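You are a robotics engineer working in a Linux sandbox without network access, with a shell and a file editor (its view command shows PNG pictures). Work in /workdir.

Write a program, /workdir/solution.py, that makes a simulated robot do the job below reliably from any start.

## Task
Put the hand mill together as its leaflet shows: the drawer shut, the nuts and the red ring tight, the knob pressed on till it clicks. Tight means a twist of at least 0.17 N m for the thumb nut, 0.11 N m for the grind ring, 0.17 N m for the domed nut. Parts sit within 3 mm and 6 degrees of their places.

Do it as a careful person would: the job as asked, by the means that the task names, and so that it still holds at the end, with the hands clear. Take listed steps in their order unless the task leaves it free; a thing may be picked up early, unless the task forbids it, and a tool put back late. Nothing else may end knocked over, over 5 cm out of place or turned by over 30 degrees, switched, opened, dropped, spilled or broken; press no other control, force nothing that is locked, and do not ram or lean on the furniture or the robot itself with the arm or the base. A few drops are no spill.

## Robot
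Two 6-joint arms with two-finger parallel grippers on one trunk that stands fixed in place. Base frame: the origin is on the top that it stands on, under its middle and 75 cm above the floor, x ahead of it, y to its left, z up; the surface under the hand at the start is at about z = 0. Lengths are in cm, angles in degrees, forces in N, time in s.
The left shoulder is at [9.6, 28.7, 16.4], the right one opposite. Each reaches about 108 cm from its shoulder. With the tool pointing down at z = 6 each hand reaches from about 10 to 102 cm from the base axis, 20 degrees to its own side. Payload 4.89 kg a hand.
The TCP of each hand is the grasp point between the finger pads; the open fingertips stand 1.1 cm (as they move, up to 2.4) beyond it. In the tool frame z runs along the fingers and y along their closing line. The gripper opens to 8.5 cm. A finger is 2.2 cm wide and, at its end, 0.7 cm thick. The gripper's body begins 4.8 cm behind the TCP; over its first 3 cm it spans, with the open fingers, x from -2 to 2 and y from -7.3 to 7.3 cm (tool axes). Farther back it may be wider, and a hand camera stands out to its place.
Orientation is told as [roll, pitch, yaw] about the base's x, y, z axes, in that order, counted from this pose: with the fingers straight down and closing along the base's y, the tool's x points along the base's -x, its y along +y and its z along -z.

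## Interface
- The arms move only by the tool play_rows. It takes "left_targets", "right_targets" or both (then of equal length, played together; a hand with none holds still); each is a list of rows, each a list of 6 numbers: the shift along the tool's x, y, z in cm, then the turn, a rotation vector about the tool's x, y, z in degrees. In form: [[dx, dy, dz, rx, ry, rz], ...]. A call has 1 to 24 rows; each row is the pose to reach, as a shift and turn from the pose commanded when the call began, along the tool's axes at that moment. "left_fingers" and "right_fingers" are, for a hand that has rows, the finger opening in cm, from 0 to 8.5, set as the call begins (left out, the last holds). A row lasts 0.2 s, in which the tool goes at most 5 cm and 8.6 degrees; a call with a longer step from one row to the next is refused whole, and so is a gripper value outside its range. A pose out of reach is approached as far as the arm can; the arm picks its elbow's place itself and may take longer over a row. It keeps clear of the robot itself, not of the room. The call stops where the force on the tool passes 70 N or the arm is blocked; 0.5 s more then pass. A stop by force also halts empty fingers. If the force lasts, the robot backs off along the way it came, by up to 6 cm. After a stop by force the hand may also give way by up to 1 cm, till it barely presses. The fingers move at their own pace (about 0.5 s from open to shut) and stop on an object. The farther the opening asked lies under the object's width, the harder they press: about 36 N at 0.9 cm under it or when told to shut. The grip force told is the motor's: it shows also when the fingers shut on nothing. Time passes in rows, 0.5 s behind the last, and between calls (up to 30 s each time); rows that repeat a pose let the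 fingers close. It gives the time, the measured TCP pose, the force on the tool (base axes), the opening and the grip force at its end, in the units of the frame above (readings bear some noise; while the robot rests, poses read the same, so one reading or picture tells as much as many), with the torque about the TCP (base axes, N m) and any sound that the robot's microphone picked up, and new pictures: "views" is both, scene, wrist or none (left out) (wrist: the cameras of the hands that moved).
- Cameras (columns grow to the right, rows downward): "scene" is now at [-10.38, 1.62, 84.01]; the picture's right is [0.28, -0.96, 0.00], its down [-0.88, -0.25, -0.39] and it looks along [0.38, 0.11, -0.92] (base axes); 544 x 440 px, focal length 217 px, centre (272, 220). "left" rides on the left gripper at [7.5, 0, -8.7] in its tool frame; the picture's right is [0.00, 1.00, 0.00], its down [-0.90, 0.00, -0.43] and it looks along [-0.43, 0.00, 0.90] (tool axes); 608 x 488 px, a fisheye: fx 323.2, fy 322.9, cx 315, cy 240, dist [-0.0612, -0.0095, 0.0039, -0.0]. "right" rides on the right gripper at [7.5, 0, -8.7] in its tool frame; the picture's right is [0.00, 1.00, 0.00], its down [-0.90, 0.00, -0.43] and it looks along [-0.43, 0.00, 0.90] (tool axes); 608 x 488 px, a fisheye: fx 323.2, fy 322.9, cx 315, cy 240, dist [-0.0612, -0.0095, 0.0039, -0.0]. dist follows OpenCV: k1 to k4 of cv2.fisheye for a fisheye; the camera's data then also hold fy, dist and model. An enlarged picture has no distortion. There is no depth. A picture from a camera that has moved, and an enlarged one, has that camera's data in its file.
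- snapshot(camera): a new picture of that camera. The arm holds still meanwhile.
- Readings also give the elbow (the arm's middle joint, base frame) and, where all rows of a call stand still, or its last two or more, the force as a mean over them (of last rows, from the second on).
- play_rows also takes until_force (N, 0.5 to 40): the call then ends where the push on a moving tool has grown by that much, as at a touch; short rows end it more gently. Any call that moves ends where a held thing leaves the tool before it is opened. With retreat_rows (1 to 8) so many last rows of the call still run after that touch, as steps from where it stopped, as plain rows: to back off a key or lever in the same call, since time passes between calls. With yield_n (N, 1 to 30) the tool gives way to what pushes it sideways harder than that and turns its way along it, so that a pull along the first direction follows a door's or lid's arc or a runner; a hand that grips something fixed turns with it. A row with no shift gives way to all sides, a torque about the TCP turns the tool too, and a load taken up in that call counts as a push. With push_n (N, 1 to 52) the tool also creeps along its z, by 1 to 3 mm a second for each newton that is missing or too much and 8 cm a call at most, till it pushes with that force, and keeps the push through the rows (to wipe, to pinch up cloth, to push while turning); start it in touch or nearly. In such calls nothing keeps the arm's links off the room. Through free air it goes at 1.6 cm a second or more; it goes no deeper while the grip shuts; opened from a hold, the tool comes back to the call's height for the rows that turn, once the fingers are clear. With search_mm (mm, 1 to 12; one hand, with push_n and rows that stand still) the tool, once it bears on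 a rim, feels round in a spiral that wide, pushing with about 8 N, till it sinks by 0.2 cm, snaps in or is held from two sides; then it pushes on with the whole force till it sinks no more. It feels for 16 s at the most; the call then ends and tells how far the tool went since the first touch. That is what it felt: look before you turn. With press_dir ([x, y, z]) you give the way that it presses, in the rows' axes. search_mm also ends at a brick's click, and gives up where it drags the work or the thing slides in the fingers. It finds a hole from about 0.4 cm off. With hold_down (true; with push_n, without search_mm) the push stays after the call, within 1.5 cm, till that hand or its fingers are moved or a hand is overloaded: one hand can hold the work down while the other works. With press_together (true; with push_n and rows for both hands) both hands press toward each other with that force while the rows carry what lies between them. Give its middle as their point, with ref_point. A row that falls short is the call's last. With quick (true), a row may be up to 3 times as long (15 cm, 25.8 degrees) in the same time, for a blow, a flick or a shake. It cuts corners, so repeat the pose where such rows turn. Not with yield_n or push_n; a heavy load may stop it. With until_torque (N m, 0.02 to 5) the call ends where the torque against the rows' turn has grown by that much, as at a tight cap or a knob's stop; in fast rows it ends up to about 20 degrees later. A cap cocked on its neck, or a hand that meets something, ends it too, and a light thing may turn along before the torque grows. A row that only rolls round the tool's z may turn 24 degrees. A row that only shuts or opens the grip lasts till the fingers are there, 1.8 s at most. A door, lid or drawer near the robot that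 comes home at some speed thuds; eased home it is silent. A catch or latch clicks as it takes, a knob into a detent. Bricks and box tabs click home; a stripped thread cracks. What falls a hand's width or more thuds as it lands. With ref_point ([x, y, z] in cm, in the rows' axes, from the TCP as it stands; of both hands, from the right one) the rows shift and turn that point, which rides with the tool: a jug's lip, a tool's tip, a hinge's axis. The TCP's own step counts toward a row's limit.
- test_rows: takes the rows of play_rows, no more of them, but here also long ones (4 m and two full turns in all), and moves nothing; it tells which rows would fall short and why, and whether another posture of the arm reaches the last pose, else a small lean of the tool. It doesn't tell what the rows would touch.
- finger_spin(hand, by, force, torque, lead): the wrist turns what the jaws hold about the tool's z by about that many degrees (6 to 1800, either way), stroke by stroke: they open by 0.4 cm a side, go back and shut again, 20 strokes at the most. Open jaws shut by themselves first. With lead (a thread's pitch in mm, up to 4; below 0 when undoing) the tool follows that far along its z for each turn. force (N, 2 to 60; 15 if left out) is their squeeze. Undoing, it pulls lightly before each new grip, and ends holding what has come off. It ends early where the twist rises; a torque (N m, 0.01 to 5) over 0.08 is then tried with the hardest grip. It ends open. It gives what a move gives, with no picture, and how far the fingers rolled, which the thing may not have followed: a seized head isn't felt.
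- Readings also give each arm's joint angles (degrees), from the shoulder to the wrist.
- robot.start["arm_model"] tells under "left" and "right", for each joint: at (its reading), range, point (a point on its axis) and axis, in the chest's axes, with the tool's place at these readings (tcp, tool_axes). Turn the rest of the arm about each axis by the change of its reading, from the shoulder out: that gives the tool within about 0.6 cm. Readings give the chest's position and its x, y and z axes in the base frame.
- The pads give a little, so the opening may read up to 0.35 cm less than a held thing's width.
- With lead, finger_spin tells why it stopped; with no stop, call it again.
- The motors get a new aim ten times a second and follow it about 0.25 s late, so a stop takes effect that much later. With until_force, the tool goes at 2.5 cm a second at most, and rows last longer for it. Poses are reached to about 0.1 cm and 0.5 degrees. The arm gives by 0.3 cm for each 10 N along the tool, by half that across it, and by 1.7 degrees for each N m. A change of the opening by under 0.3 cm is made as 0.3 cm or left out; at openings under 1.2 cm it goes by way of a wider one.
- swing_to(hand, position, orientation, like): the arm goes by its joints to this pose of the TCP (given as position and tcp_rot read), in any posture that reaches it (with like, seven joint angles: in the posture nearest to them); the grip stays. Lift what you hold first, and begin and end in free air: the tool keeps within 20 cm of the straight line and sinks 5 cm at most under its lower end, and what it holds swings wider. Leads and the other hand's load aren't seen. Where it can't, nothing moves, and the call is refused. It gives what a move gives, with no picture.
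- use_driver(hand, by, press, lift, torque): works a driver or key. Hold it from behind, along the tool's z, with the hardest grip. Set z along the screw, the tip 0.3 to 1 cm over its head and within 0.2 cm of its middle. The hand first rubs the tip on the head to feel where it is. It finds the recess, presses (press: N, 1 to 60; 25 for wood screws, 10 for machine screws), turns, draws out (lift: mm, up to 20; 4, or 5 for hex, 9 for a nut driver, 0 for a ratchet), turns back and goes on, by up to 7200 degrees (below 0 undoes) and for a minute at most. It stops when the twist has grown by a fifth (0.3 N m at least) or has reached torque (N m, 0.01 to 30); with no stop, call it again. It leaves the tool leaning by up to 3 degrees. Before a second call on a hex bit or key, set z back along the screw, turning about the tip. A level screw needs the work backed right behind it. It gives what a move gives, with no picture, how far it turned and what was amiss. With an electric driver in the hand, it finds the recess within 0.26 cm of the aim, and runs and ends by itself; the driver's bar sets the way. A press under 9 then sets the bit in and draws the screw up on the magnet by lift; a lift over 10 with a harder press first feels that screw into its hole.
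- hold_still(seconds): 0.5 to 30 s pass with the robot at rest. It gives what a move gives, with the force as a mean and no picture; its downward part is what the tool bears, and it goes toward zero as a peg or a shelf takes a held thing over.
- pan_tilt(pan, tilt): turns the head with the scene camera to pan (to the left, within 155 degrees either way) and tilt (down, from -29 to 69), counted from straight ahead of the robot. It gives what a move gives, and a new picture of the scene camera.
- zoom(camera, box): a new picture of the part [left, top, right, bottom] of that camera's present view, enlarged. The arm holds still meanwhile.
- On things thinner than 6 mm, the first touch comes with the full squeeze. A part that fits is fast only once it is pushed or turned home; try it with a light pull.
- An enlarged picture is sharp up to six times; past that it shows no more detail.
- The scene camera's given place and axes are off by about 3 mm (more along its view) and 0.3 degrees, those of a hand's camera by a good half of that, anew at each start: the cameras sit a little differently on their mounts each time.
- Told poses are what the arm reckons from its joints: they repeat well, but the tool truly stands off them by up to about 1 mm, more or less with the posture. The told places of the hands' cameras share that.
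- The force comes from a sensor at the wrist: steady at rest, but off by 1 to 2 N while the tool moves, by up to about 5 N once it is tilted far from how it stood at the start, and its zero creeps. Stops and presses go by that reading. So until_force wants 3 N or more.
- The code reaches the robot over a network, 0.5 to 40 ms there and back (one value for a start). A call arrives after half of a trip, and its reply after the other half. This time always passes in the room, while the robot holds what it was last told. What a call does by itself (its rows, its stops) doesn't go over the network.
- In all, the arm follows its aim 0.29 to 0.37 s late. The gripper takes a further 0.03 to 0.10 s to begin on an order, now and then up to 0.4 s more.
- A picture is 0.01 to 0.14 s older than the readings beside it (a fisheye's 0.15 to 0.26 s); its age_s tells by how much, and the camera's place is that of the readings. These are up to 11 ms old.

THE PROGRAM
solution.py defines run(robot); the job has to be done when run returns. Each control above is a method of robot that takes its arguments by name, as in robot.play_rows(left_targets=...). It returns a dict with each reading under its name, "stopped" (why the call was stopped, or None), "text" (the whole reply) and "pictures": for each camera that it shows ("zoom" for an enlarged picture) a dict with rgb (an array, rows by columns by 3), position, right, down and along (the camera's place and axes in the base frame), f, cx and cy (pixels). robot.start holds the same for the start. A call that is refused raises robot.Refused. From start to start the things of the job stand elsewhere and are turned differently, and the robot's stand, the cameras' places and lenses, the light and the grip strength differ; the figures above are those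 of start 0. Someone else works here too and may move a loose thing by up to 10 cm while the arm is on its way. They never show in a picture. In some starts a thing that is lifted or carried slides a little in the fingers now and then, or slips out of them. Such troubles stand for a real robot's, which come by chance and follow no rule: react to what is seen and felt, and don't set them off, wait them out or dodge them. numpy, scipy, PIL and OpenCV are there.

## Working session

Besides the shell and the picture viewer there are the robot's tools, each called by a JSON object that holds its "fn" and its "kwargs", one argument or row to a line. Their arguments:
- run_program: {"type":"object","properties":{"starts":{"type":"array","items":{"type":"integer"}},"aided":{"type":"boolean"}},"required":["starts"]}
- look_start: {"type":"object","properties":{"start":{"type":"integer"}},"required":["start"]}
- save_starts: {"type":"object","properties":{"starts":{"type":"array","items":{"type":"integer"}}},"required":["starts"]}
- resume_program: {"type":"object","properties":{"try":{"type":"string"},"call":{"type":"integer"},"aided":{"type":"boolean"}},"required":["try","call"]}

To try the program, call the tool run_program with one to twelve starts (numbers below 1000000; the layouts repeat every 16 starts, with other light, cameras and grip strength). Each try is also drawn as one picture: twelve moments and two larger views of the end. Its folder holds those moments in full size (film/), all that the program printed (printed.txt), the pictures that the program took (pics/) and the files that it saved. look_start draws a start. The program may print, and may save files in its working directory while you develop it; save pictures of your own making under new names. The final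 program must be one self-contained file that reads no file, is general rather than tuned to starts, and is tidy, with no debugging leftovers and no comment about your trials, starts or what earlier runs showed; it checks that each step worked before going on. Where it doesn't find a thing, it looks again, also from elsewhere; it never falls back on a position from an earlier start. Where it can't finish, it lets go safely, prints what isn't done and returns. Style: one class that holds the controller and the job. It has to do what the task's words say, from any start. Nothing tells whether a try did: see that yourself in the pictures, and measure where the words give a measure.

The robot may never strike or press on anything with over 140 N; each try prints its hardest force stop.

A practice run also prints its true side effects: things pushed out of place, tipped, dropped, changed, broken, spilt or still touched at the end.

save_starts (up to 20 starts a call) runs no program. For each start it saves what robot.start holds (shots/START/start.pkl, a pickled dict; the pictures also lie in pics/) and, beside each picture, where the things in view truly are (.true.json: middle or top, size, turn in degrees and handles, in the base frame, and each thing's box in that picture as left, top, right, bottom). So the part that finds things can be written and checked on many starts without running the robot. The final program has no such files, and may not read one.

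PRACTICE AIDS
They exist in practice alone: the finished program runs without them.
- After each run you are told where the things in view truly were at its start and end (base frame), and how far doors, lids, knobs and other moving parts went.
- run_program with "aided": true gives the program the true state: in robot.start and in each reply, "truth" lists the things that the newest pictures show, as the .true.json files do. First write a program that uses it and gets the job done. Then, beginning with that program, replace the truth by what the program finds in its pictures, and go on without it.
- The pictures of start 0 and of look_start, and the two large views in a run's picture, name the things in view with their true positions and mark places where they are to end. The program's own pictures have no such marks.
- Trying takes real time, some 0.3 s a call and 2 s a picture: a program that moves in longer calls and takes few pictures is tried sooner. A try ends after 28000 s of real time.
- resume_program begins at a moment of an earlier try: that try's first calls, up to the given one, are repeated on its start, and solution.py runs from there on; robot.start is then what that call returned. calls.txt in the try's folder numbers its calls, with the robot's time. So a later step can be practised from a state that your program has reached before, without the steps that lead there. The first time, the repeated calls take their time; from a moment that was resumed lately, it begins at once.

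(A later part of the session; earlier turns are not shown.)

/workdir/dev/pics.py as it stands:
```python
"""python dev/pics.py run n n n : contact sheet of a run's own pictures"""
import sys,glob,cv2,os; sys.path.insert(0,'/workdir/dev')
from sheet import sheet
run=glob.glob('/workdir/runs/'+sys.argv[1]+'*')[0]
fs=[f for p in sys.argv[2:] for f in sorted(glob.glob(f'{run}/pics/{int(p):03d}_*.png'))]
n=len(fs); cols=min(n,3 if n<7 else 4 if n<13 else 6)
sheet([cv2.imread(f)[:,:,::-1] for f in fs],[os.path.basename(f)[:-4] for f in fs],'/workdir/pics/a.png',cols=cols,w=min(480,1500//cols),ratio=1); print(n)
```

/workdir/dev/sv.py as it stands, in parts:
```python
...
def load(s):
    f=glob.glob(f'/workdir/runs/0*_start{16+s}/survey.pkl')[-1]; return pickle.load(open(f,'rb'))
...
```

```bash
cd /workdir; cat src/50_mount.py src/60_job.py
```

```text
    # ---------------------------------------------------------------- bringing parts to the mill
    def seats(self, name):
        """The poses, in the case's axes, in which the part may come to rest on the mill."""
        x, height, above, _ = PLACES[name]
        yaw = self.crank_yaw if name in ("crank", "knob") else 0
        return frame(turn=yaw * Z) @ frame((x, 0, height + above)) @ likenesses(kind_of(name))

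    def plan_seat(self, thing, hands=HANDS):
        """A plan to take the part to its place on the mill, or None. Only the spindle is taken however it lies."""
        if tilt_of(thing.pose) > 5 and thing.name != "spindle":
            return None
        steepest = 0 if thing.kind in (*THREADS, "knob") else 180
        goals = self.things["case"].pose @ self.seats(thing.name)
        return self.plan(thing, goals, steepest, hands) or self.plan(thing, goals)

    def find_mill(self, hand, near, key):
        """Looks at the mill from about this tool pose, so that the key point shows, and corrects the mill's pose."""
        case, load = self.things["case"], self.load[hand]
        marks = np.vstack([key + 0.7 * heading(np.arange(0, 360, 45)),
                           carry(case.pose, [(x, y, DECK) for x in (-6.4, 0, 6.4) for y in (-6.4, 0, 6.4)]),
                           carry(case.pose, [(x, 0, POST_TIP) for x in (-POST, POST)])])
        obstacles, other, best, lowest = self.obstacles(), self.body(OTHER[hand]), None, np.inf
        for up, back in itertools.product((0, 3, 6, 10, 15), range(-12, 13, 3)):
            pose = shifted(near, up * Z - back * unit(near[:3, 0] * [1, 1, 0]))
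            view = Record(**{**vars(self.lens[hand]), "pose": pose @ HAND_CAMERA})
            view.balls = placed(pose, gripper_balls(round(self.opening(hand), 1))[:-8])
            seen = self.in_sight(view, marks, [(load.form, pose @ load.grip, 0.3)] if load else [])
            cost = 3 * (1 - seen[:8].mean()) + 2 * (1 - seen[8:].mean()) + (up + abs(back)) / 25
            cost += self.over_mill(hand, pose) + self.whim() / 2
            if cost < lowest and self.room(hand, joints_for(hand, [pose]), self.opening(hand), obstacles,
                                           self.carried(hand), other)[0] > 0.8:
                best, lowest = pose, cost
        if best is None or not self.travel(hand, best, needed=False):
            if load or not self.look(marks, 28, hands=[hand]):
                raise RuntimeError(f"the {hand} hand gets to no place to see the mill from")
        self.fit_mill(self.picture(hand, marks))

    def fit_mill(self, view):
        """Corrects the poses of the mill and of the spindle in it by a picture."""
        case, screens = self.things["case"], self.screens("case")
        give, reaches = (0.5, 0.5, 0.03, 0.03, 0.03, 2), (0.9, 0.6, 0.35, 0.2, 0.12, 0.08, 0.06)
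        pose, share = self.fit(case.form, flat(case.pose), [view], give, reaches, screens)
        if share < 0.45:
            poses = [flat(case.pose) @ frame(turn=yaw * Z) for yaw in range(-18, 19, 2)]
            screens = self.screens("case", *PLACES)
            rough, = self.likeliest(case.form, poses, [view], screens, 0.12, grid_round((0, 0), 2.4, 0.2))
            moved = self.fit(case.form, rough, [view], give, reaches[2:], screens)
            pose, share = moved if moved[1] > max(share + 0.1, 0.4) else (pose, share)
        self.trace("mill", case, [view], pose, share)
        if share < 0.25:
            self.forget(case)
            raise RuntimeError("the mill is not where it was")
        self.move_case(pose)
        spindle = self.things.get("spindle")
        if spindle and spindle.fitted:
            pose, share = self.fit(spindle.form, spindle.pose, [view], (0.03, 0.03, 0.02, 1.5, 1.5, 0),
                                   (0.6, 0.4, 0.25, 0.15, 0.08, 0.06), self.screens("spindle"), about=0.5 * Z)
            self.trace("tip", spindle, [view], pose, share)
            if share > 0.3:
                spindle.pose = pose

    def find_crank(self, hand):
        """Looks which way the crank points."""
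        crank, case = self.things["crank"], self.things["case"]
        view = self.picture(hand, carry(crank.pose, crank.form.corners))
        poses = [turned(crank.pose, yaw * Z, crank.pose[:3, 3]) for yaw in range(-20, 21)]
        pose, = self.likeliest(crank.form, poses, [view], self.screens("crank"), 0.08)
        give, reaches = (0.05, 0.05, 0.05, 0.3, 0.5, 3), (0.3, 0.2, 0.1, 0.06)
        pose, share = self.fit(crank.form, pose, [view], give, reaches, self.screens("crank"))
        self.trace("crank", crank, [view], pose, share)
        if share < 0.25:
            raise RuntimeError("the crank is not where it was")
        crank.pose, self.crank_yaw = pose, wrap(yaw_of(pose) - yaw_of(case.pose))

    def settle(self, hand, goal):
        """Lowers the held part to the goal. Where it bears on a rim, it is stirred under a light push, then made
        to feel round for its hole. Returns how far it stays above the goal."""
        left = self.lower(hand, goal)
        for stir, search in ((0.12 * heading(np.arange(0, 720, 60)), {}), ([0 * Z], {"search_mm": 3})):
            if left > 0.28:
                start = self.aim[hand]
                self.play(hand, [*(shifted(start, by) for by in stir), start], push_n=8, **search,
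                          press_dir=[float(v) for v in -start[2, :3]])
                self.brief(hand, "felt")
                drift = (self.aim[hand] - start)[:3, 3] * [1, 1, 0]
                goal, self.way_out[hand] = shifted(goal, drift), self.way_out[hand] + drift
                left = self.lower(hand, goal)
        return left

    def bring(self, name, hands=HANDS):
        """Takes the part and lowers it onto its place on the mill. Returns the hand, which still holds it."""
        thing, plan = self.ready(name, functools.partial(self.plan_seat, hands=hands))
        case, (_, _, above, entry) = self.things["case"], PLACES[name]
        hand, seat = plan.hand, inverse(case.pose) @ plan.put @ inverse(plan.grip.pose)
        self.say("plan", name, hand, "lean", plan.grip.lean, "cost", plan.grip.cost, show(plan.take), show(plan.put))
        self.take(thing, plan)
        for _ in range(3):
            top = shifted(case.pose @ seat, (entry - seat[2, 3]) * Z)
            self.find_mill(hand, shifted(top, 2 * Z) @ inverse(thing.grip), top[:3, 3])
            self.check_hold(hand)
            goal = case.pose @ seat
            if name == "knob":
                self.find_crank(hand)
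                goal[:2, 3] = carry(self.things["crank"].pose, (CRANK_ARM, 0, 2))[:2]
            top = shifted(goal, (entry + 0.4 - seat[2, 3]) * Z)
            if entry == SPINDLE_TIP:
                top[:2, 3] = carry(self.things["spindle"].pose, 12.8 * Z)[:2]
            self.travel(hand, shifted(top, Z) @ inverse(thing.grip))
            self.glide(hand, top @ inverse(thing.grip), 0.5)
            left = self.settle(hand, goal)
            if -(0.9 if name == "knob" else 0.3 if thing.kind in THREADS else 0.3 + above) < left < 0.28:
                return hand
            self.back_out(hand)
        raise RuntimeError(f"the {name} does not go onto its place")

    def leave(self, hand, height):
        """Lets go of the part, which then sits at this height on the mill, and draws back."""
        thing = self.load[hand]
        self.let_go(hand)
        thing.pose, thing.fitted = flat(thing.pose, height), True
        self.back_out(hand)

    def sits(self, name, least):
        """Looks from up to three sides whether at least this share of the part's edges shows at its place
        on the mill, and notes the part there if so. The crank may droop and swing a little."""
        case, form, views = self.things["case"], SHAPES[kind_of(name)], []
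        seat, above = self.seats(name)[0], PLACES[name][2]
        swings = itertools.product(range(-8, 9, 2), (0, 4, 8, 12)) if name == "crank" else [(0, 0)]
        seats = [seat @ frame(turn=yaw * Z) @ frame(turn=droop * Y) for yaw, droop in swings]
        shifts = np.vstack([grid_round((0, 0), 0.25, 0.06) + up * Z for up in np.arange(-0.1 - above, 0.25, 0.1)])
        for _ in range(3):
            if not (view := self.look(carry(case.pose @ seat, form.corners), 22 + form.size, [name], views)):
                break
            views.append(view)
            self.fit_mill(self.picture(view.camera, carry(case.pose, case.form.corners)))
            pose, = self.likeliest(form, case.pose @ seats, [view], self.screens(name), 0.03, shifts)
            pose, share = self.fit(form, pose, [view], (0.05, 0.05, 0.05, 1, 1, 0), (0.08, 0.06), self.screens(name))
            self.trace("sits", new_thing(name, case.pose @ seat), [view], pose, share)
            if share > least:
                height = PLACES[name][1] + above * (kind_of(name) in THREADS)
                self.things.setdefault(name, new_thing(name, flat(pose, height))).fitted = True
                return True
        return False

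    def put_on(self, name):
        """Puts the part on the mill unless it is there, and sees that it stays."""
        if not self.located(name).fitted:
            self.leave(self.bring(name), PLACES[name][1])
            if not self.sits(name, 0.42):
                self.forget(self.things[name])
                raise RuntimeError(f"the {name} has not stayed in its place")

    # ---------------------------------------------------------------- the drawer
    def pusher(self, y):
        """The pose in which the corner of the shut fingers stands at this y before the case, at the drawer's knob."""
        case = self.things["case"].pose
        return hand_pose(carry(case, (0, y, FLOOR + 1.8)), yaw_of(case) + 90, -20) @ frame((1.05, 0, -2.3))

    def pushing_hand(self):
        """A hand that has room to push the drawer shut, or None."""
        for hand in sorted(HANDS, key=self.is_parked):
            joints = joints_for(hand, [self.pusher(y) for y in (-14, -11, -8)])
            if self.room(hand, joints, 0, self.obstacles(["drawer"]), None, self.parked[OTHER[hand]].balls).min() > 0.3:
                return hand
        return None

    def plan_drawer(self, drawer):
        """A plan to take the drawer and slide it into the case, or None."""
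        case = self.things["case"].pose
        plan = self.plan(drawer, case @ frame((0, -5.2, FLOOR + 0.2))[None])
        if plan:
            joints = joints_for(plan.hand, [shifted(plan.put, -back * case[:3, 1]) for back in (3.4, 6.8)])
            other = self.parked[OTHER[plan.hand]].balls
            if self.room(plan.hand, joints, 0.4, self.obstacles(["drawer"]), None, other).min() > 0.3:
                return plan
        return None

    def insert_drawer(self):
        """Carries the drawer by a side wall as far into the case as the fingers allow."""
        drawer, plan = self.ready("drawer", self.plan_drawer)
        hand, case = plan.hand, self.things["case"]
        self.say("plan drawer", hand, "lean", plan.grip.lean, show(plan.take), show(plan.put))

        def at(y, up=0):
            return case.pose @ frame((0, y, FLOOR + 0.2 + up)) @ inverse(drawer.grip)
        self.take(drawer, plan)
        for _ in range(3):
            self.find_mill(hand, at(-12, 8), carry(case.pose, (0, -6.4, DECK)))
            self.travel(hand, at(-12))
            self.check_hold(hand)
            self.glide(hand, at(-12))
            for force in (4, 4.5, 5):
                self.glide(hand, at(-5.2), 0.3, until_force=force)
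                self.brief(hand, "drawer in")
                if gap(self.tool(hand), at(-5.2))[0] < 0.4:
                    self.fit_mill(self.picture(hand, carry(case.pose, case.form.corners)))
                if gap(self.tool(hand), at(-5.2))[0] < 0.4 and self.holds(hand):
                    self.let_go(hand, 1.2)
                    drawer.fitted = True
                    self.nudge(hand, 10 * Z, 2)
                    self.way_out[hand] = None
                    return
            self.back_out(hand)
        raise RuntimeError("the drawer does not go into the case")

    def drawer_gap(self, hand):
        """Looks how far the drawer and its knob stand out of the shut place. Unless they show clearly,
        they count as far out."""
        drawer, case = self.things["drawer"], self.things["case"]
        self.find_mill(hand, shifted(self.pusher(-14), 6 * Z), carry(case.pose, (0, -6.4, 3)))
        view = self.picture(hand, carry(case.pose, [(x, y, z) for x in (-6, 6) for y in (-13, -5) for z in (0, 6)]))
        gaps, forms = np.arange(0, 6.5, 0.1), (drawer.form, shape(*drawer.form.solids[-2:]))
        poses = [case.pose @ DRAWER_SHUT @ frame(-out * Y) for out in gaps]
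        scores = [sum(self.agreement(form, pose, [view], self.screens("drawer"), 0.04)[0] for form in forms)
                  for pose in poses]
        best = np.argmax(scores) if max(scores) > 0.33 else -1
        self.trace("drawer gap", drawer, [view], poses[best], max(scores))
        drawer.pose = poses[best]
        return gaps[best]

    def shut_drawer(self):
        """Pushes the drawer by its knob till it is seen to be shut."""
        hand = self.pushing_hand() or min(HANDS, key=lambda hand: self.is_parked(hand) + 3 * self.whim())
        self.park(OTHER[hand])
        for _ in range(3):
            out = self.drawer_gap(hand)
            if out < 0.15:
                return
            if self.pushing_hand() != hand:
                raise RuntimeError("there is no room to push the drawer")
            self.travel(hand, self.pusher(-8.5 - out), 0)
            self.glide(hand, self.pusher(-7.6), 0.3, until_force=8)
            self.glide(hand, self.pusher(-6.75), 0.1, until_force=8)
            self.brief(hand, "pushed")
            self.things["drawer"].pose = self.things["case"].pose @ DRAWER_SHUT
            self.back_out(hand)
        raise RuntimeError("the drawer does not shut")

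    # ---------------------------------------------------------------- a place for the mill
    def blockers(self, poses):
        """For each loose part: whether it is in the way of the case at these poses, or of the drawer's lane."""
        moved, blockers = np.abs(poses - self.things["case"].pose).max((1, 2)) > 0, {}
        for name in filter(self.things.__contains__, CLARITY):
            thing = self.things[name]
            beside, before = bay_gaps(poses, carry(thing.pose, load_balls(thing.kind)[:, :3])).min(-1)
            blockers[name] = moved & (beside < 1.3) | (before < 1.0) & (name != "drawer")
        return blockers

    def case_spots(self):
        """Poses in which the case could be worked on, the handiest first; as a rule that is where it stands."""
        case = self.things["case"].pose
        poses = np.array([case, *(frame(place, (yaw_of(case) + yaw) * Z)
                                  for place in self.work_places(1.5) for yaw in range(0, 360, 15))])
        fixed = self.standing(["case", *CLARITY])
        beside, before = np.hstack([bay_gaps(part, fixed).min(-1) for part in np.array_split(poses, 50)])
        changes = np.linalg.norm((poses - case)[:, :2, [0, 3]], axis=1) @ (0.8, 1 / 30)
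        costs = (np.linalg.norm(poses[:, :2, 3] - (36, 8), axis=1) / 6 + changes + sum(self.blockers(poses).values())
                 - np.minimum(beside, 4) / 4 - np.minimum(before, 3) / 4)
        costs[0], beside[0] = -np.inf, np.inf
        shoulders = np.linalg.norm(poses[:, None, :2, 3] - BASES[:, :2], axis=-1).min(1)
        costs[(beside < 1.3) | (before < 0.7) | (shoulders < 26)] = np.inf
        while costs.min() < np.inf:
            best = costs.argmin()
            yield poses[best] if best else case
            costs[np.abs(poses - poses[best])[:, :2, [0, 3]].max(1) @ (8, 1) < 4.5] = np.inf

    def imagine(self, thing, plan):
        """Supposes that the plan, if there is one, has been carried out."""
        if plan:
            thing.pose = plan.put @ inverse(plan.grip.pose)
        return plan

    def hitches(self):
        """Goes through the job in thought, and names each step for which there would be no room."""
        if not (self.pushing_hand() and self.choose_crank_yaw()):
            yield from ("drawer", "dome")
        for name in filter(self.things.__contains__, ["drawer", *PLACES]):
            thing, planner = self.things[name], self.plan_drawer if name == "drawer" else self.plan_seat
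            if not planner(thing):
                if not (self.imagine(thing, self.plan_aside(thing)) and (tilt_of(thing.pose) > 5 or planner(thing))):
                    yield name
            thing.pose = self.bay @ (DRAWER_SHUT if name == "drawer" else self.seats(name)[0])
            if thing.kind in THREADS and not self.screwing_hands(name):
                yield name

    def rehearse(self, pose, most):
        """The moves that clear the way and bring the case to the pose, and how many hitches would remain."""
        real, self.things = self.things, {name: Record(**vars(thing)) for name, thing in self.things.items()}
        self.bay, case = pose, self.things["case"]
        moves = [(name, self.imagine(self.things[name], self.plan_aside(self.things[name])))
                 for name, blocks in self.blockers(pose[None]).items() if blocks[0]]
        if pose is not case.pose:
            moves.append(("case", self.imagine(case, self.plan(case, pose[None], 0))))
        hitches = list(itertools.islice(self.hitches(), most)) if all(plan for _, plan in moves) else [None] * most
        self.say("spot", show(pose), [(name, bool(plan)) for name, plan in moves], hitches[:3])
        self.things, self.bay = real, None
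        return moves, len(hitches)

    def make_room(self):
        """Finds a place for the mill with room for every step, and moves what has to be moved for that."""
        for name in ("drawer", *self.last_seen):
            self.located(name)
        best, fewest = None, 4
        for pose in itertools.islice(self.case_spots(), 14):
            moves, hitches = self.rehearse(pose, fewest)
            if hitches < fewest:
                best, fewest = moves, hitches
            if not fewest:
                break
        if best is None:
            raise RuntimeError("there is no room to work on the mill")
        for name, plan in best:
            self.shift(self.things[name], plan)
        self.bay = self.things["case"].pose
        if best:
            self.search_table()

    def regain_mill(self):
        """Finds the mill again after it has been moved."""
        views, case = self.overview(15, 66), self.things["case"]
        mill = {name: self.things.pop(name) for name in self.fitted()}
        poses = self.candidates("case", views, [self.last_seen["case"]], 14)
        self.things.update(mill)
        for pose in poses[:1]:
            self.move_case(frame(pose[:3, 3], (yaw_of(case.pose) + wrap(yaw_of(pose) - yaw_of(case.pose), 90)) * Z))
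        if not (views := self.look_round(carry(case.pose, case.form.corners), 31, ["case"])):
            raise RuntimeError("the mill cannot be seen")
        self.fit_case(views, 0)
        del self.last_seen["case"]

    # ---------------------------------------------------------------- the job
    def recover(self):
        """Backs both hands out of the work, and sets down what they still hold."""
        for hand in HANDS:
            thing, self.aim[hand] = self.load[hand], self.tool(hand)
            if thing:
                self.set_fingers(hand, 0)
            if thing and not self.holds(hand):
                self.let_go(hand)
                self.forget(thing)
            elif not thing and self.way_out[hand] is not None:
                self.set_fingers(hand, self.opening(hand) + 0.8)
            self.back_out(hand)
        for hand, thing in self.load.items():
            if thing:
                self.set_down(hand, thing.home)
                self.forget(thing)
        if "case" in self.last_seen:
            self.regain_mill()

    def attempt(self, step, *arguments):
        """Does a step, recovering from what goes wrong and trying again. Returns the last trouble if it never works."""
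        trouble = None
        for self.failures in range(7):
            try:
                if trouble:
                    self.recover()
                step(*arguments)
                return None
            except (RuntimeError, self.robot.Refused) as error:
                trouble = error
                print(f"trying again: {trouble}")
        return trouble

    def build(self):
        steps = [
            ("find the workplace", self.find_workplace),
            ("find the parts", self.search_table),
            ("make room", self.make_room),
            ("put the drawer in", self.insert_drawer),
            ("shut the drawer", self.shut_drawer),
            *((f"put the {name} in", self.put_on, name) for name in ("spindle", "cone", "burr", "hopper", "bridge")),
            *((f"screw the {name} tight", self.fasten, name) for name in ("first nut", "second nut", "ring")),
            *((f"put the {name} on", self.put_on, name) for name in ("spring", "collar")),
            ("put the crank on", self.fit_crank),
            ("screw the domed nut tight", self.fasten_dome),
            ("press the knob on", self.press_knob),
            ("set the crank along the bridge", self.turn_crank),
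            ("see that the drawer is shut", self.shut_drawer)]
        for number, (_, *step) in enumerate(steps):
            if self.skip(number, steps[number][0]): continue
            if trouble := self.attempt(*step):
                print(f"Stopped because {trouble}. Not done: {'; '.join(step[0] for step in steps[number:])}.")
                self.attempt(self.recover)
                break
        else:
            print("The hand mill is put together.")
        for hand in HANDS:
            self.attempt(self.park, hand)
```

```bash
cd /workdir; for d in runs/0[4-6]*_start*; do n=${d##*start}; t=$(grep -h "trying again" $d/printed.txt 2>/dev/null | sed 's/.*trying again: //' | sort | uniq -c | awk '{$1=$1};1' | paste -sd';'); [ -n "$t" ] && echo "${d#runs/} L$((n%16)): $t"; done | cut -c1-230 | tail -100
```

```text
040_start66 L2: 1 the bridge did not come up;1 the crank does not go onto its place;1 the crank has slipped;1 the hopper was missed;1 the mill is not where it was;1 the ring is not where it was
040_start67 L3: 1 the drawer does not go into the case;1 the drawer has slipped;1 the left hand did not arrive: stopped in row 14 (left hand): the held thing left the tool; the c;1 the right hand has no clear way
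040_start68 L4: 1 the crank does not go onto its place;1 the second nut did not come up;2 the spindle's square cannot be set
040_start69 L5: 1 the drawer was missed;5 the left hand did not arrive: None
040_start70 L6: 1 the ring was missed
040_start71 L7: 5 the left camera could not be checked on the case
040_start73 L9: 1 the mill is not where it was
040_start74 L10: 1 the bridge was missed;3 the spindle's square cannot be set
040_start76 L12: 1 the bridge was missed;1 the mill is not where it was
040_start77 L13: 1 the drawer did not come up;1 the drawer does not go into the case;1 the left hand did not arrive: stopped in row 10 (left hand): the held thing left the tool; the c;1 the left hand did not arrive: stopped in row
040_start78 L14: 5 the crank was missed
043_start88 L8: 1 the bridge did not come up;1 the bridge does not go onto its place;7 there is no room to push the drawer
044_start83 L3: 1 the bridge is not where it was
044_start84 L4: 1 the hopper is not where it was
044_start85 L5: 1 the crank did not come up
044_start87 L7: 1 the first nut was met too early
044_start88 L8: 6 the drawer is nowhere to be seen;1 the right hand did not arrive: stopped in row 7 (right hand): the held thing left the tool; the
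044_start89 L9: 1 the burr was missed
044_start90 L10: 1 the cone was missed;1 the left hand has no clear way
044_start91 L11: 1 the first nut did not come up;1 the right hand did not arrive: stopped in row 15 (right hand): the held thing left the tool; the;1 the right hand did not arrive: stopped in row 6 (right hand): the held thing lef
044_start94 L14: 1 the mill is not where it was;1 the spring was missed
044_start95 L15: 1 the dome has slipped;1 the knob is not where it was
045_start100 L4: 1 the cone was missed;1 the left hand did not arrive: dropped on purpose;3 the right hand did not arrive: dropped on purpose
045_start101 L5: 1 the drawer is not where it was;5 the drawer is nowhere to be seen;1 the left hand did not arrive: dropped on purpose
045_start102 L6: 6 the hopper is nowhere to be seen;1 the left hand did not arrive: dropped on purpose;1 the right hand did not arrive: dropped on purpose
045_start103 L7: 1 the burr was missed;1 the drawer did not come up;2 the first nut was met too early;1 the first nut was missed;1 the left hand did not arrive: dropped on purpose;4 the right hand did not arrive: dropped on purpos
045_start105 L9: 3 the bridge is nowhere to be seen;1 the left hand did not arrive: dropped on purpose;3 the left hand has no clear way;1 the right hand did not arrive: dropped on purpose;7 the spindle's square cannot be set
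045_start106 L10: 1 the right hand did not arrive: dropped on purpose;6 there is no way to take the spindle
045_start109 L13: 5 the left hand did not arrive: dropped on purpose;1 the left hand did not arrive: stopped in row 6 (left hand): the held thing left the tool; the co;2 the right hand did not arrive: dropped on purpose;1 the spin
045_start111 L15: 1 the bridge has slipped;1 the burr did not come up;5 the left hand did not arrive: dropped on purpose;2 the right hand did not arrive: dropped on purpose;1 the second nut was missed
045_start96 L0: 1 the first nut did not come up;2 the left hand did not arrive: dropped on purpose;3 the right hand did not arrive: dropped on purpose
045_start97 L1: 2 the left hand did not arrive: dropped on purpose;1 the left hand has no clear way;2 the right hand did not arrive: dropped on purpose;1 the second nut was missed
045_start98 L2: 1 the cone has slipped;5 the cone is nowhere to be seen;1 the left hand has no clear way
045_start99 L3: 1 the bridge was missed;6 the drawer is nowhere to be seen;1 the left hand did not arrive: dropped on purpose
047_start99 L3: 1 the left hand did not arrive: dropped on purpose
048_start101 L5: 1 the drawer is not where it was;1 the left hand did not arrive: dropped on purpose
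049_start102 L6: 2 the left hand did not arrive: dropped on purpose
050_start105 L9: 1 the left hand did not arrive: dropped on purpose
051_start106 L10: 1 the left hand has no clear way;2 the right hand did not arrive: dropped on purpose;1 the spindle is nowhere to be seen
052_start112 L0: 6 the first nut is nowhere to be seen;1 the hopper was missed;1 the right hand did not arrive: dropped on purpose
052_start113 L1: 2 the cone has slipped;1 the cone is not where it was;3 the cone is nowhere to be seen;2 the left camera could not be checked on the case;1 the left hand did not arrive: dropped on purpose;2 the right hand did not
052_start114 L2: 1 the drawer does not shut;1 the first nut was missed;2 the left hand did not arrive: dropped on purpose;3 the right hand did not arrive: dropped on purpose
052_start115 L3: 1 the hopper is not where it was;1 the left hand did not arrive: dropped on purpose
052_start116 L4: 1 the burr is nowhere to be seen;3 the left hand did not arrive: dropped on purpose;5 the left hand has no clear way;2 the spring is nowhere to be seen;1 the spring was met too early;1 there is no way to take the 
052_start117 L5: 6 the first nut is nowhere to be seen;3 the left hand did not arrive: dropped on purpose;1 the right hand did not arrive: dropped on purpose
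052_start120 L8: 1 the bridge does not go onto its place;6 the first nut is nowhere to be seen;1 the left hand did not arrive: None;2 the left hand did not arrive: dropped on purpose;1 the right hand did not arrive: stopped in row
052_start123 L11: 4 the burr is nowhere to be seen;1 the cone has slipped;1 the left hand did not arrive: dropped on purpose;9 the left hand has no clear way;1 the right hand did not arrive: dropped on purpose
052_start124 L12: 3 the left hand did not arrive: dropped on purpose
052_start126 L14: 1 the dome has slipped;1 the hopper is not where it was;5 the left hand did not arrive: dropped on purpose;1 the right hand did not arrive: dropped on purpose
053_start128 L0: 1 the bridge was missed;1 the left hand did not arrive: stopped in row 13 (left hand): the held thing left the tool; the c;1 the right hand did not arrive: stopped in row 10 (right hand): the held thing left the t
053_start129 L1: 1 the cone is not where it was;7 the left hand has no clear way
053_start130 L2: 1 the drawer was missed
053_start131 L3: 1 the cone was missed;1 the right hand did not arrive: None;7 the right hand has no place to see the mill from
053_start132 L4: 1 the bridge has slipped
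053_start133 L5: 6 the case is not where it was;1 the right hand did not arrive: stopped in row 5 (right hand): the held thing left the tool; the
053_start134 L6: 1 the burr was missed
053_start135 L7: 1 the drawer does not shut
053_start140 L12: 1 the left hand did not arrive: stopped in row 5 (left hand): the held thing left the tool; the co;1 the second nut did not come up
053_start142 L14: 1 the cone was missed
053_start143 L15: 1 the second nut was missed
054_start141 L13: 1 the crank did not come up
059_start136 L8: 1 the knob did not come up
059_start137 L9: 1 the bridge did not come up;4 the bridge was missed;1 the second nut has slipped
059_start138 L10: 1 the cone is not where it was;1 the crank did not come up;1 the first nut did not come up
059_start139 L11: 1 the burr did not come up;1 the left hand did not arrive: stopped in row 15 (left hand): the held thing left the tool; the c;1 the left hand did not arrive: stopped in row 6 (left hand): the held thing left the 
059_start144 L0: 1 the crank was missed
059_start145 L1: 2 the hopper did not come up;1 the knob did not come up
059_start146 L2: 1 the cone did not come up;1 the drawer has slipped;1 the right hand did not arrive: stopped in row 7 (right hand): the held thing left the tool; the
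059_start148 L4: 1 the second nut was missed
059_start149 L5: 1 the bridge did not come up
059_start150 L6: 1 the cone was missed
059_start151 L7: 1 the drawer does not shut
060_start147 L3: 1 the mill is not where it was
061_start2004 L4: 1 the bridge is not where it was
061_start2005 L5: 1 the bridge did not come up;1 the burr has slipped;1 the second nut was missed
061_start2006 L6: 1 the collar was missed
061_start2007 L7: 1 the burr was missed
061_start2008 L8: 1 the cone did not come up;1 the cone is nowhere to be seen;5 the cone was met too early
061_start2011 L11: 1 the drawer was missed;1 the second nut did not come up
061_start2012 L12: 2 the dome is not where it was;1 the dome is nowhere to be seen;1 the spring was missed
061_start2013 L13: 1 the burr did not come up;1 the hopper did not come up;1 the hopper is not where it was;3 the left hand has no clear way;1 the mill is not where it was
061_start2014 L14: 1 the burr was missed;1 the cone did not come up
```

```bash
cd /workdir; cat dev/tail.py | head -150; cat dev/e8.py dev/e13.py
```

```text
# ======================= development only
import sys, os, pickle, json, time, traceback
sys.path.insert(0, "/workdir/dev")
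np.set_printoptions(suppress=True, linewidth=200, precision=2)
KIND = {"mill case": "case", "grounds drawer": "drawer", "mill spindle": "spindle", "cone burr": "cone", "ring burr": "burr", "bean hopper": "hopper", "bearing bridge": "bridge", "mill spring": "spring", "mill crank": "crank", "thumb nut": "nut", "grind ring": "ring", "domed nut": "dome", "crank knob": "knob", "spring collar": "collar", "mill parts board": "board"}
def truth_pose(t):
    k = KIND[t["name"]]; yaw = t["yaw"]
    p = frame(turn=yaw * Z); p[:3, 3] = np.array(t["centre"]) - p[:3, :3] @ SHAPES[k].middle
    p[2, 3] = t["foot_top_z"][0]
    return p
def show(pose):
    return f"[{pose[0,3]:.2f} {pose[1,3]:.2f} {pose[2,3]:.2f} y{yaw_of(pose):.1f} t{angle(pose[:3,2],Z):.1f}]"
class Dev(MillBuilder):
    count = 0; shots = 0; t0 = time.time()
    def call(self, control, **a):
        r = MillBuilder.call(self, control, **a); self.count += 1
        if "truth" in r and r.get("pictures"): self.truth = r["truth"]
        if r["stopped"] and "as was asked" not in r["stopped"]: print("  STOP", self.count, control, r["stopped"][:200])
        for l in r["text"].splitlines():
            if l.startswith("heard") or "out of reach" in l or "short" in l: print("  NOTE", self.count, l[:200])
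        return r
    def say(self, *a): print(f"#{self.count} {self.now['time_s']:.0f}s/{time.time()-self.t0:.0f}", *a, flush=True)
    def brief(self, h, tag=""):
        r = self.now
        extra = [l for l in r["text"].split("\n") if not l.startswith(("left_", "right_", "chest", "head", "time_s")) and "joints allow" not in l]
        self.say(tag, r[h + "_position"], r[h + "_tcp_rot"], "F", r[h + "_ft_force"], "T", r[h + "_ft_torque"], "o", r[h + "_opening"], r[h + "_grasp_force"], *extra)
    def draw(self, view, items, tag):
        im = (255 * np.clip(view.rgb / 255 * 1.2, 0, 1) ** .8).astype(np.uint8)
        for form, pose, screens in items:
            P, _ = self.outline(form, pose, view, screens)
            for u, v in project(view, P) - .5: cv2.circle(im, (int(u * 16), int(v * 16)), 18, (0, 255, 0), -1, cv2.LINE_AA, 4)
        self.shots += 1; os.makedirs("dbg", exist_ok=True)
        cv2.imwrite(f"dbg/{self.shots:03d}_{self.count}_{tag.replace(' ', '_')}.jpg", im[:, :, ::-1])
    def trace(self, tag, thing, views, pose, share, before=None, axes=np.eye(4), form=None):
        before = thing.pose if before is None else before
        self.say(tag, thing.name, show(pose), f"share {share:.2f} moved", (pose[:3, 3] - before[:3, 3]) @ axes[:3, :3], turn_of(pose @ inverse(before)) @ axes[:3, :3], self.nearest_truth(thing.kind, pose))
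        for v in views: self.draw(v, [(form or thing.form, pose, self.screens(thing.name))], tag + " " + thing.name)
        self.keep(tag + " " + thing.name, views, name=thing.name, pose=pose, before=before, truth=getattr(self, "truth", None))
    def tell(self, *names, camera="scene"):
        self.call("snapshot", camera=camera)
        for t in self.truth:
            if KIND.get(t["name"]) in names: print("     truth", KIND[t["name"]], t["centre"], t["yaw"], t["tilt"], t["foot_top_z"])
    def seed(self, start):
        T = json.load(open(f"/workdir/dev/truth/{start % 16}.json")); walls = []
        for t in T:
            k = KIND.get(t["name"])
            if k:
                n = k if k != "nut" else "second nut" if "first nut" in self.things else "first nut"
                self.things[n] = new_thing(n, truth_pose(t))
            if t["name"] == "hand mill leaflet": self.things["leaflet"] = new_thing("leaflet", resting("leaflet", tilts_of("leaflet")[0], t["yaw"] + 90, (t["centre"][0] - 2.0, t["centre"][1], 0)))
        self.fence()
    def keep(self, tag, views, **more):
        self.shots += 1; os.makedirs("dbg", exist_ok=True)
        if KEEP: pickle.dump(dict(tag=tag, views=[Record(**{**vars(v), "layers": {}}) for v in views], things={n: t.pose for n, t in self.things.items() if t.grip is None}, **more), open(f"dbg/{self.shots:03d}_{tag.replace(' ', '_')}.pkl", "wb"))
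    def nearest_truth(self, kind, pose):
        c = carry(pose, SHAPES[kind].middle); T = [t for t in getattr(self, "truth", []) if KIND.get(t["name"]) == kind]
        if not T: return ""
        t = min(T, key=lambda t: np.linalg.norm(t["centre"] - c)); return f"| true err {np.array(t['centre']) - c} yaw {t['yaw']:.0f} tilt {t['tilt']}"
    def judge(self, name, views, guess, f):
        self.say("judge", name, len(views), views[0].camera[0], show(f.pose), f"score {f.score:.2f} lead {f.lead:.2f} colour {f.colour:.2f}", self.nearest_truth(kind_of(name), f.pose))
        for v in views[-2 if len(views) == 2 else -1:]: self.draw(v, [(SHAPES[kind_of(name)], f.pose, self.screens(name))], "judge " + name)
        self.keep("judge " + name, views, name=name, guess=guess, found=f, truth=getattr(self, "truth", None))
    first = 0; last = 99
    def skip(self, number, what):
        if not self.first <= number <= self.last: return True
        self.save(str(number)); self.say("STEP", number, what)
    def save(self, tag):
        state = {k: v for k, v in self.__dict__.items() if k not in ("robot", "now", "truth", "first", "last", "t0")}; state["lens"] = {k: Record(**{**vars(v), "layers": {}}) for k, v in self.lens.items()}
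        pickle.dump(state, open(f"state_{tag}.pkl", "wb"))
    def restore(self, path):
        self.__dict__.update(pickle.load(open("/workdir/runs/" + path, "rb")))
        if "rest" in self.__dict__: self.parked = {h: drawn_back(h, p) for h, p in self.__dict__.pop("rest").items()}
        self.__dict__.setdefault("stops", {h: [] for h in HANDS})
        for t in self.things.values(): t.form = SHAPES[t.kind]
        for h in HANDS: self.aim[h] = between(self.tool(h), self.aim[h], 1.0) if gap(self.tool(h), self.aim[h])[0] < .15 else self.tool(h)
def revive(robot, path, cls=None):
    if "pictures" not in robot.start or len(robot.start["pictures"]) < 3: robot.start["pictures"] = {}
    if "left_position" not in robot.start: robot.start.update(robot.hold_still(seconds=0.5)); robot.start["pictures"] = {}
    b = (cls or Dev)(robot); b.restore(path); return b
def which(robot):
    T = [t for t in robot.start["truth"] if t["name"] in KIND]
    for s in range(16):
        U = json.load(open(f"/workdir/dev/truth/{s}.json"))
        if all(any(u["name"] == t["name"] and np.abs(np.subtract(u["centre"], t["centre"])).max() < .35 for u in U) for t in T): return s
KEEP = True
class Stress(Dev):
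    """opens the fingers on purpose in the first travel, to exercise the recovery"""
    doom = None; rate = 0.33; dropped = None
    def take(self, thing, plan):
        if self.dropped is None:
            self.dropped = set(); self.dice = np.random.default_rng(int(abs(self.lens["scene"].f[0]) * 1000))
        Dev.take(self, thing, plan)
        if thing.name != "case" and thing.name not in self.dropped and self.dice.random() < self.rate:
            self.dropped.add(thing.name); self.doom = self.dice.integers(2, 20)
    def play(self, hand, poses, fingers=None, **options):
        if self.doom and self.load[hand] and len(poses) > 5:
            k, self.doom = min(self.doom, len(poses) - 3), None
            Dev.play(self, hand, poses[:k], fingers)
            self.say("DROP", self.load[hand].name, k, len(poses), show(self.tool(hand) @ self.load[hand].grip))
            Dev.play(self, hand, poses[k:k + 3], self.opening(hand) + 0.9)
            self.set_fingers(hand, 0)
            return "dropped on purpose"
        return Dev.play(self, hand, poses, fingers, **options)
def logged(b):
    out, sys.stdout = sys.stdout, open("log.txt", "w")
    try: b.build()
    except Exception: traceback.print_exc(file=sys.stdout)
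    b.say("END"); sys.stdout.close(); sys.stdout = out
    print("".join(l[:110].rstrip() + "\n" for l in open("log.txt") if l.startswith(("trying", "Stopped", "The hand", "Traceback")) or "Error" in l)[-900:])
def run(robot): logged(Dev(robot))

def run(robot):
    b = revive(robot, "059_start147/state_7.pkl"); b.first, b.last = 7, 8
    c = b.things["case"].pose
    b.move_case(shifted(turned(c, 25 * Z, c[:3, 3]), (-6, 6, 0)))
    logged(b)
```

```bash
cd /workdir; python - <<'E'
import json
for s in range(16):
    T=json.load(open(f'dev/truth/{s}.json'))
    b=[t for t in T if t['name']=='mill parts board'][0]
    l=[t for t in T if t['name']=='hand mill leaflet'][0]
    print(s, 'board',b['centre'][:2],'leaflet',l['centre'][:2],[ (t['name'],t['centre'],t.get('size')) for t in T if 'tap' in t['name']])
print(sorted({t['name'] for t in T}))
E
python dev/pics.py 061_start2008 307 473 475 428 430 310
```

```text
0 board [34.8, -11.5] leaflet [64.2, 13.0] [('dispenser tap leaflet', [64.2, -50.0, 13.3], [42.0, 19.3, 26.5])]
1 board [32.8, -7.1] leaflet [64.2, 18.0] [('dispenser tap leaflet', [64.2, -45.0, 13.3], [42.0, 19.3, 26.5])]
2 board [37.6, -6.6] leaflet [64.8, 18.1] [('dispenser tap leaflet', [64.2, -45.0, 13.3], [42.0, 19.3, 26.5])]
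3 board [32.1, -15.6] leaflet [64.1, 19.9] []
4 board [34.8, -6.5] leaflet [63.8, 17.4] [('dispenser tap leaflet', [64.2, -45.0, 13.3], [42.0, 19.3, 26.5])]
5 board [34.8, -11.5] leaflet [64.2, 13.0] []
6 board [36.3, -11.1] leaflet [64.2, 13.0] []
7 board [34.8, -11.5] leaflet [64.2, 13.0] []
8 board [35.4, -14.3] leaflet [64.3, 6.8] []
9 board [22.9, -13.2] leaflet [65.1, 11.6] [('dispenser tap leaflet', [64.2, -50.0, 13.3], [42.0, 19.3, 26.5])]
10 board [33.9, -13.5] leaflet [64.2, 13.0] []
11 board [24.8, -11.5] leaflet [54.4, 9.4] [('dispenser tap leaflet', [54.2, -50.0, 13.3], [42.0, 19.3, 26.5])]
12 board [34.8, 8.5] leaflet [64.1, 33.9] [('dispenser tap leaflet', [64.2, -30.0, 13.3], [42.0, 19.3, 26.5])]
13 board [38.6, -14.2] leaflet [64.2, 12.9] []
14 board [34.8, -6.5] leaflet [63.2, 21.0] [('dispenser tap leaflet', [64.2, -45.0, 13.3], [42.0, 19.3, 26.5])]
15 board [33.2, -13.1] leaflet [64.2, 13.0] []
['bean hopper', 'bearing bridge', 'cone burr', 'crank knob', 'domed nut', 'grind ring', 'grounds drawer', 'hand mill leaflet', 'mill case', 'mill crank', 'mill parts board', 'mill spindle', 'mill spring', 'pizza box lid flap', 'ring burr', 'spring collar', 'thumb nut']
6
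```

View /workdir/pics/a.png

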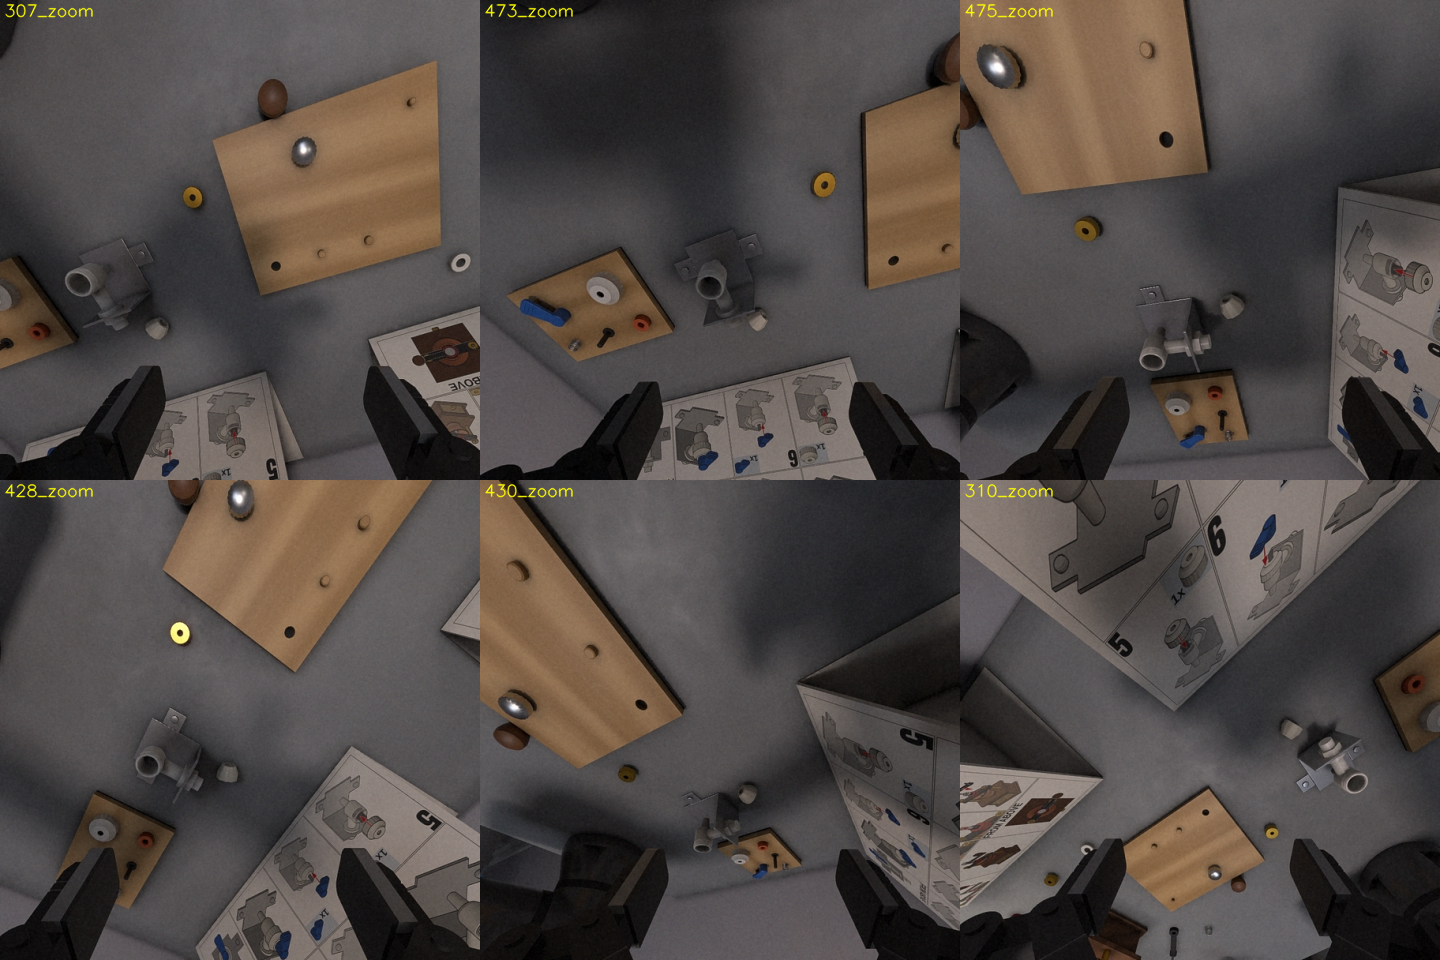

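```bash
cd /workdir; cmp solution.py /tmp/final_061.py && echo same; diff -rq src /tmp/src_061; cat dev/ed.py; grep -n "def gripper_balls" -A32 src/03_arm.py; grep -n "def fingertip" -A5 src/*.py; grep -n "torque" src/*.py | cut -c1-170
```

```text
same
def sub(path, old, new, count=1):
    path='/workdir/'+path; s=open(path).read(); assert s.count(old)>=1,(path,old); open(path,'w').write(s.replace(old,new,count))
def cut(path, start, end, new):
    path='/workdir/'+path; s=open(path).read(); a=s.index(start); b=s.index(end,a) if end else len(s); open(path,'w').write(s[:a]+new+s[b:])
74:def gripper_balls(opening):
75-    pad, tip = opening / 2, fingertip(opening)
76-    knuckle = np.interp(opening, (0, 4, 8.5), (5.7, 6.3, 6.45)), np.interp(opening, (0, 4, 8.5), (-6.8, -7.9, -9.3))
77-    half = np.array(
78-        row_of_balls((pad + 0.35, tip - 0.35), (pad + 0.35, tip - 3.7), 0.35, (-0.75, -0.25, 0.25, 0.75))
79-        + row_of_balls((pad + 0.8, tip - 1.3), (pad + 0.8, tip - 4.3), 0.65, (-0.3, 0.3))
80-        + row_of_balls((pad + 0.8, tip - 4.3), (pad + 2.65, tip - 5.2), 0.7, (-0.7, 0.7))
81-        + row_of_balls((pad + 2.65, tip - 5.2), knuckle, 0.7, (-0.7, 0.7))
82-        + row_of_balls((pad + 0.8, tip - 4.5), (1.3, -8), 0.7, (-1.3, 0, 1.3))
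83-        + row_of_balls(knuckle, (3, -8.5), 0.8)
84-        + row_of_balls((0.6, -6), (2.6, -9), 1.2, (-0.9, 0.9)))
85-    body = (row_of_balls((0, -11.3), (0, -14), 3.9) + row_of_balls((-0.7, -8.7), (0.7, -8.7), 1.4, (-4.1,))
86-            + row_of_balls((0, -10.6), (0, -11), 1.9, (-3.8, 4.3, 6.1))
87-            + row_of_balls((0, -9.7), (0, -10.6), 1.9, (8.1,)))
88-    return np.vstack([half, half * [1, -1, 1, 1], body])
89-
90-
91-def placed(poses, balls):
92-    centres = balls[:, :3] @ np.swapaxes(poses[..., :3, :3], -1, -2) + poses[..., None, :3, 3]
93-    return np.concatenate([centres, np.broadcast_to(balls[:, 3:], (*centres.shape[:-1], 1))], -1)
94-
95-
96-def drawn_back(hand, pan):
97-    """The tool's pose and the arm's balls when it is parked, high and to its own side."""
98-    pose, arm = arm_at(hand, np.array([pan, -10, 84, 74, 90, pan]))
99-    return Record(pose=pose, balls=np.vstack([placed(pose, gripper_balls(8.5)), arm]))
100-
101-
102-def apart(balls, others):
103-    """The least gap between two sets of balls, for each posture."""
104-    a, b = balls[..., :3], others[..., :3]
105-    squares = dot(a, a)[..., :, None] + dot(b, b)[..., None, :] - 2 * a @ np.swapaxes(b, -1, -2)
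106-    return ((np.sqrt(np.abs(squares)) - others[..., None, :, 3]).min(-1) - balls[..., 3]).min(-1)
src/03_arm.py:63:def fingertip(opening):
src/03_arm.py-64-    """How far the fingertips stand beyond the TCP at this opening."""
src/03_arm.py-65-    return np.sqrt(5.714 ** 2 - (opening / 2 - 0.49) ** 2) - 3.2045
src/03_arm.py-66-
src/03_arm.py-67-
src/03_arm.py-68-def row_of_balls(start, end, radius, xs=(0,)):
src/55_screw.py:9:        return self.now[hand + "_ft_torque"][2]
src/55_screw.py:36:            stopped = self.roll(hand, span, 9 if turned_by + span > expected - 200 else 23, 0, 3, until_torque=0.08)
```

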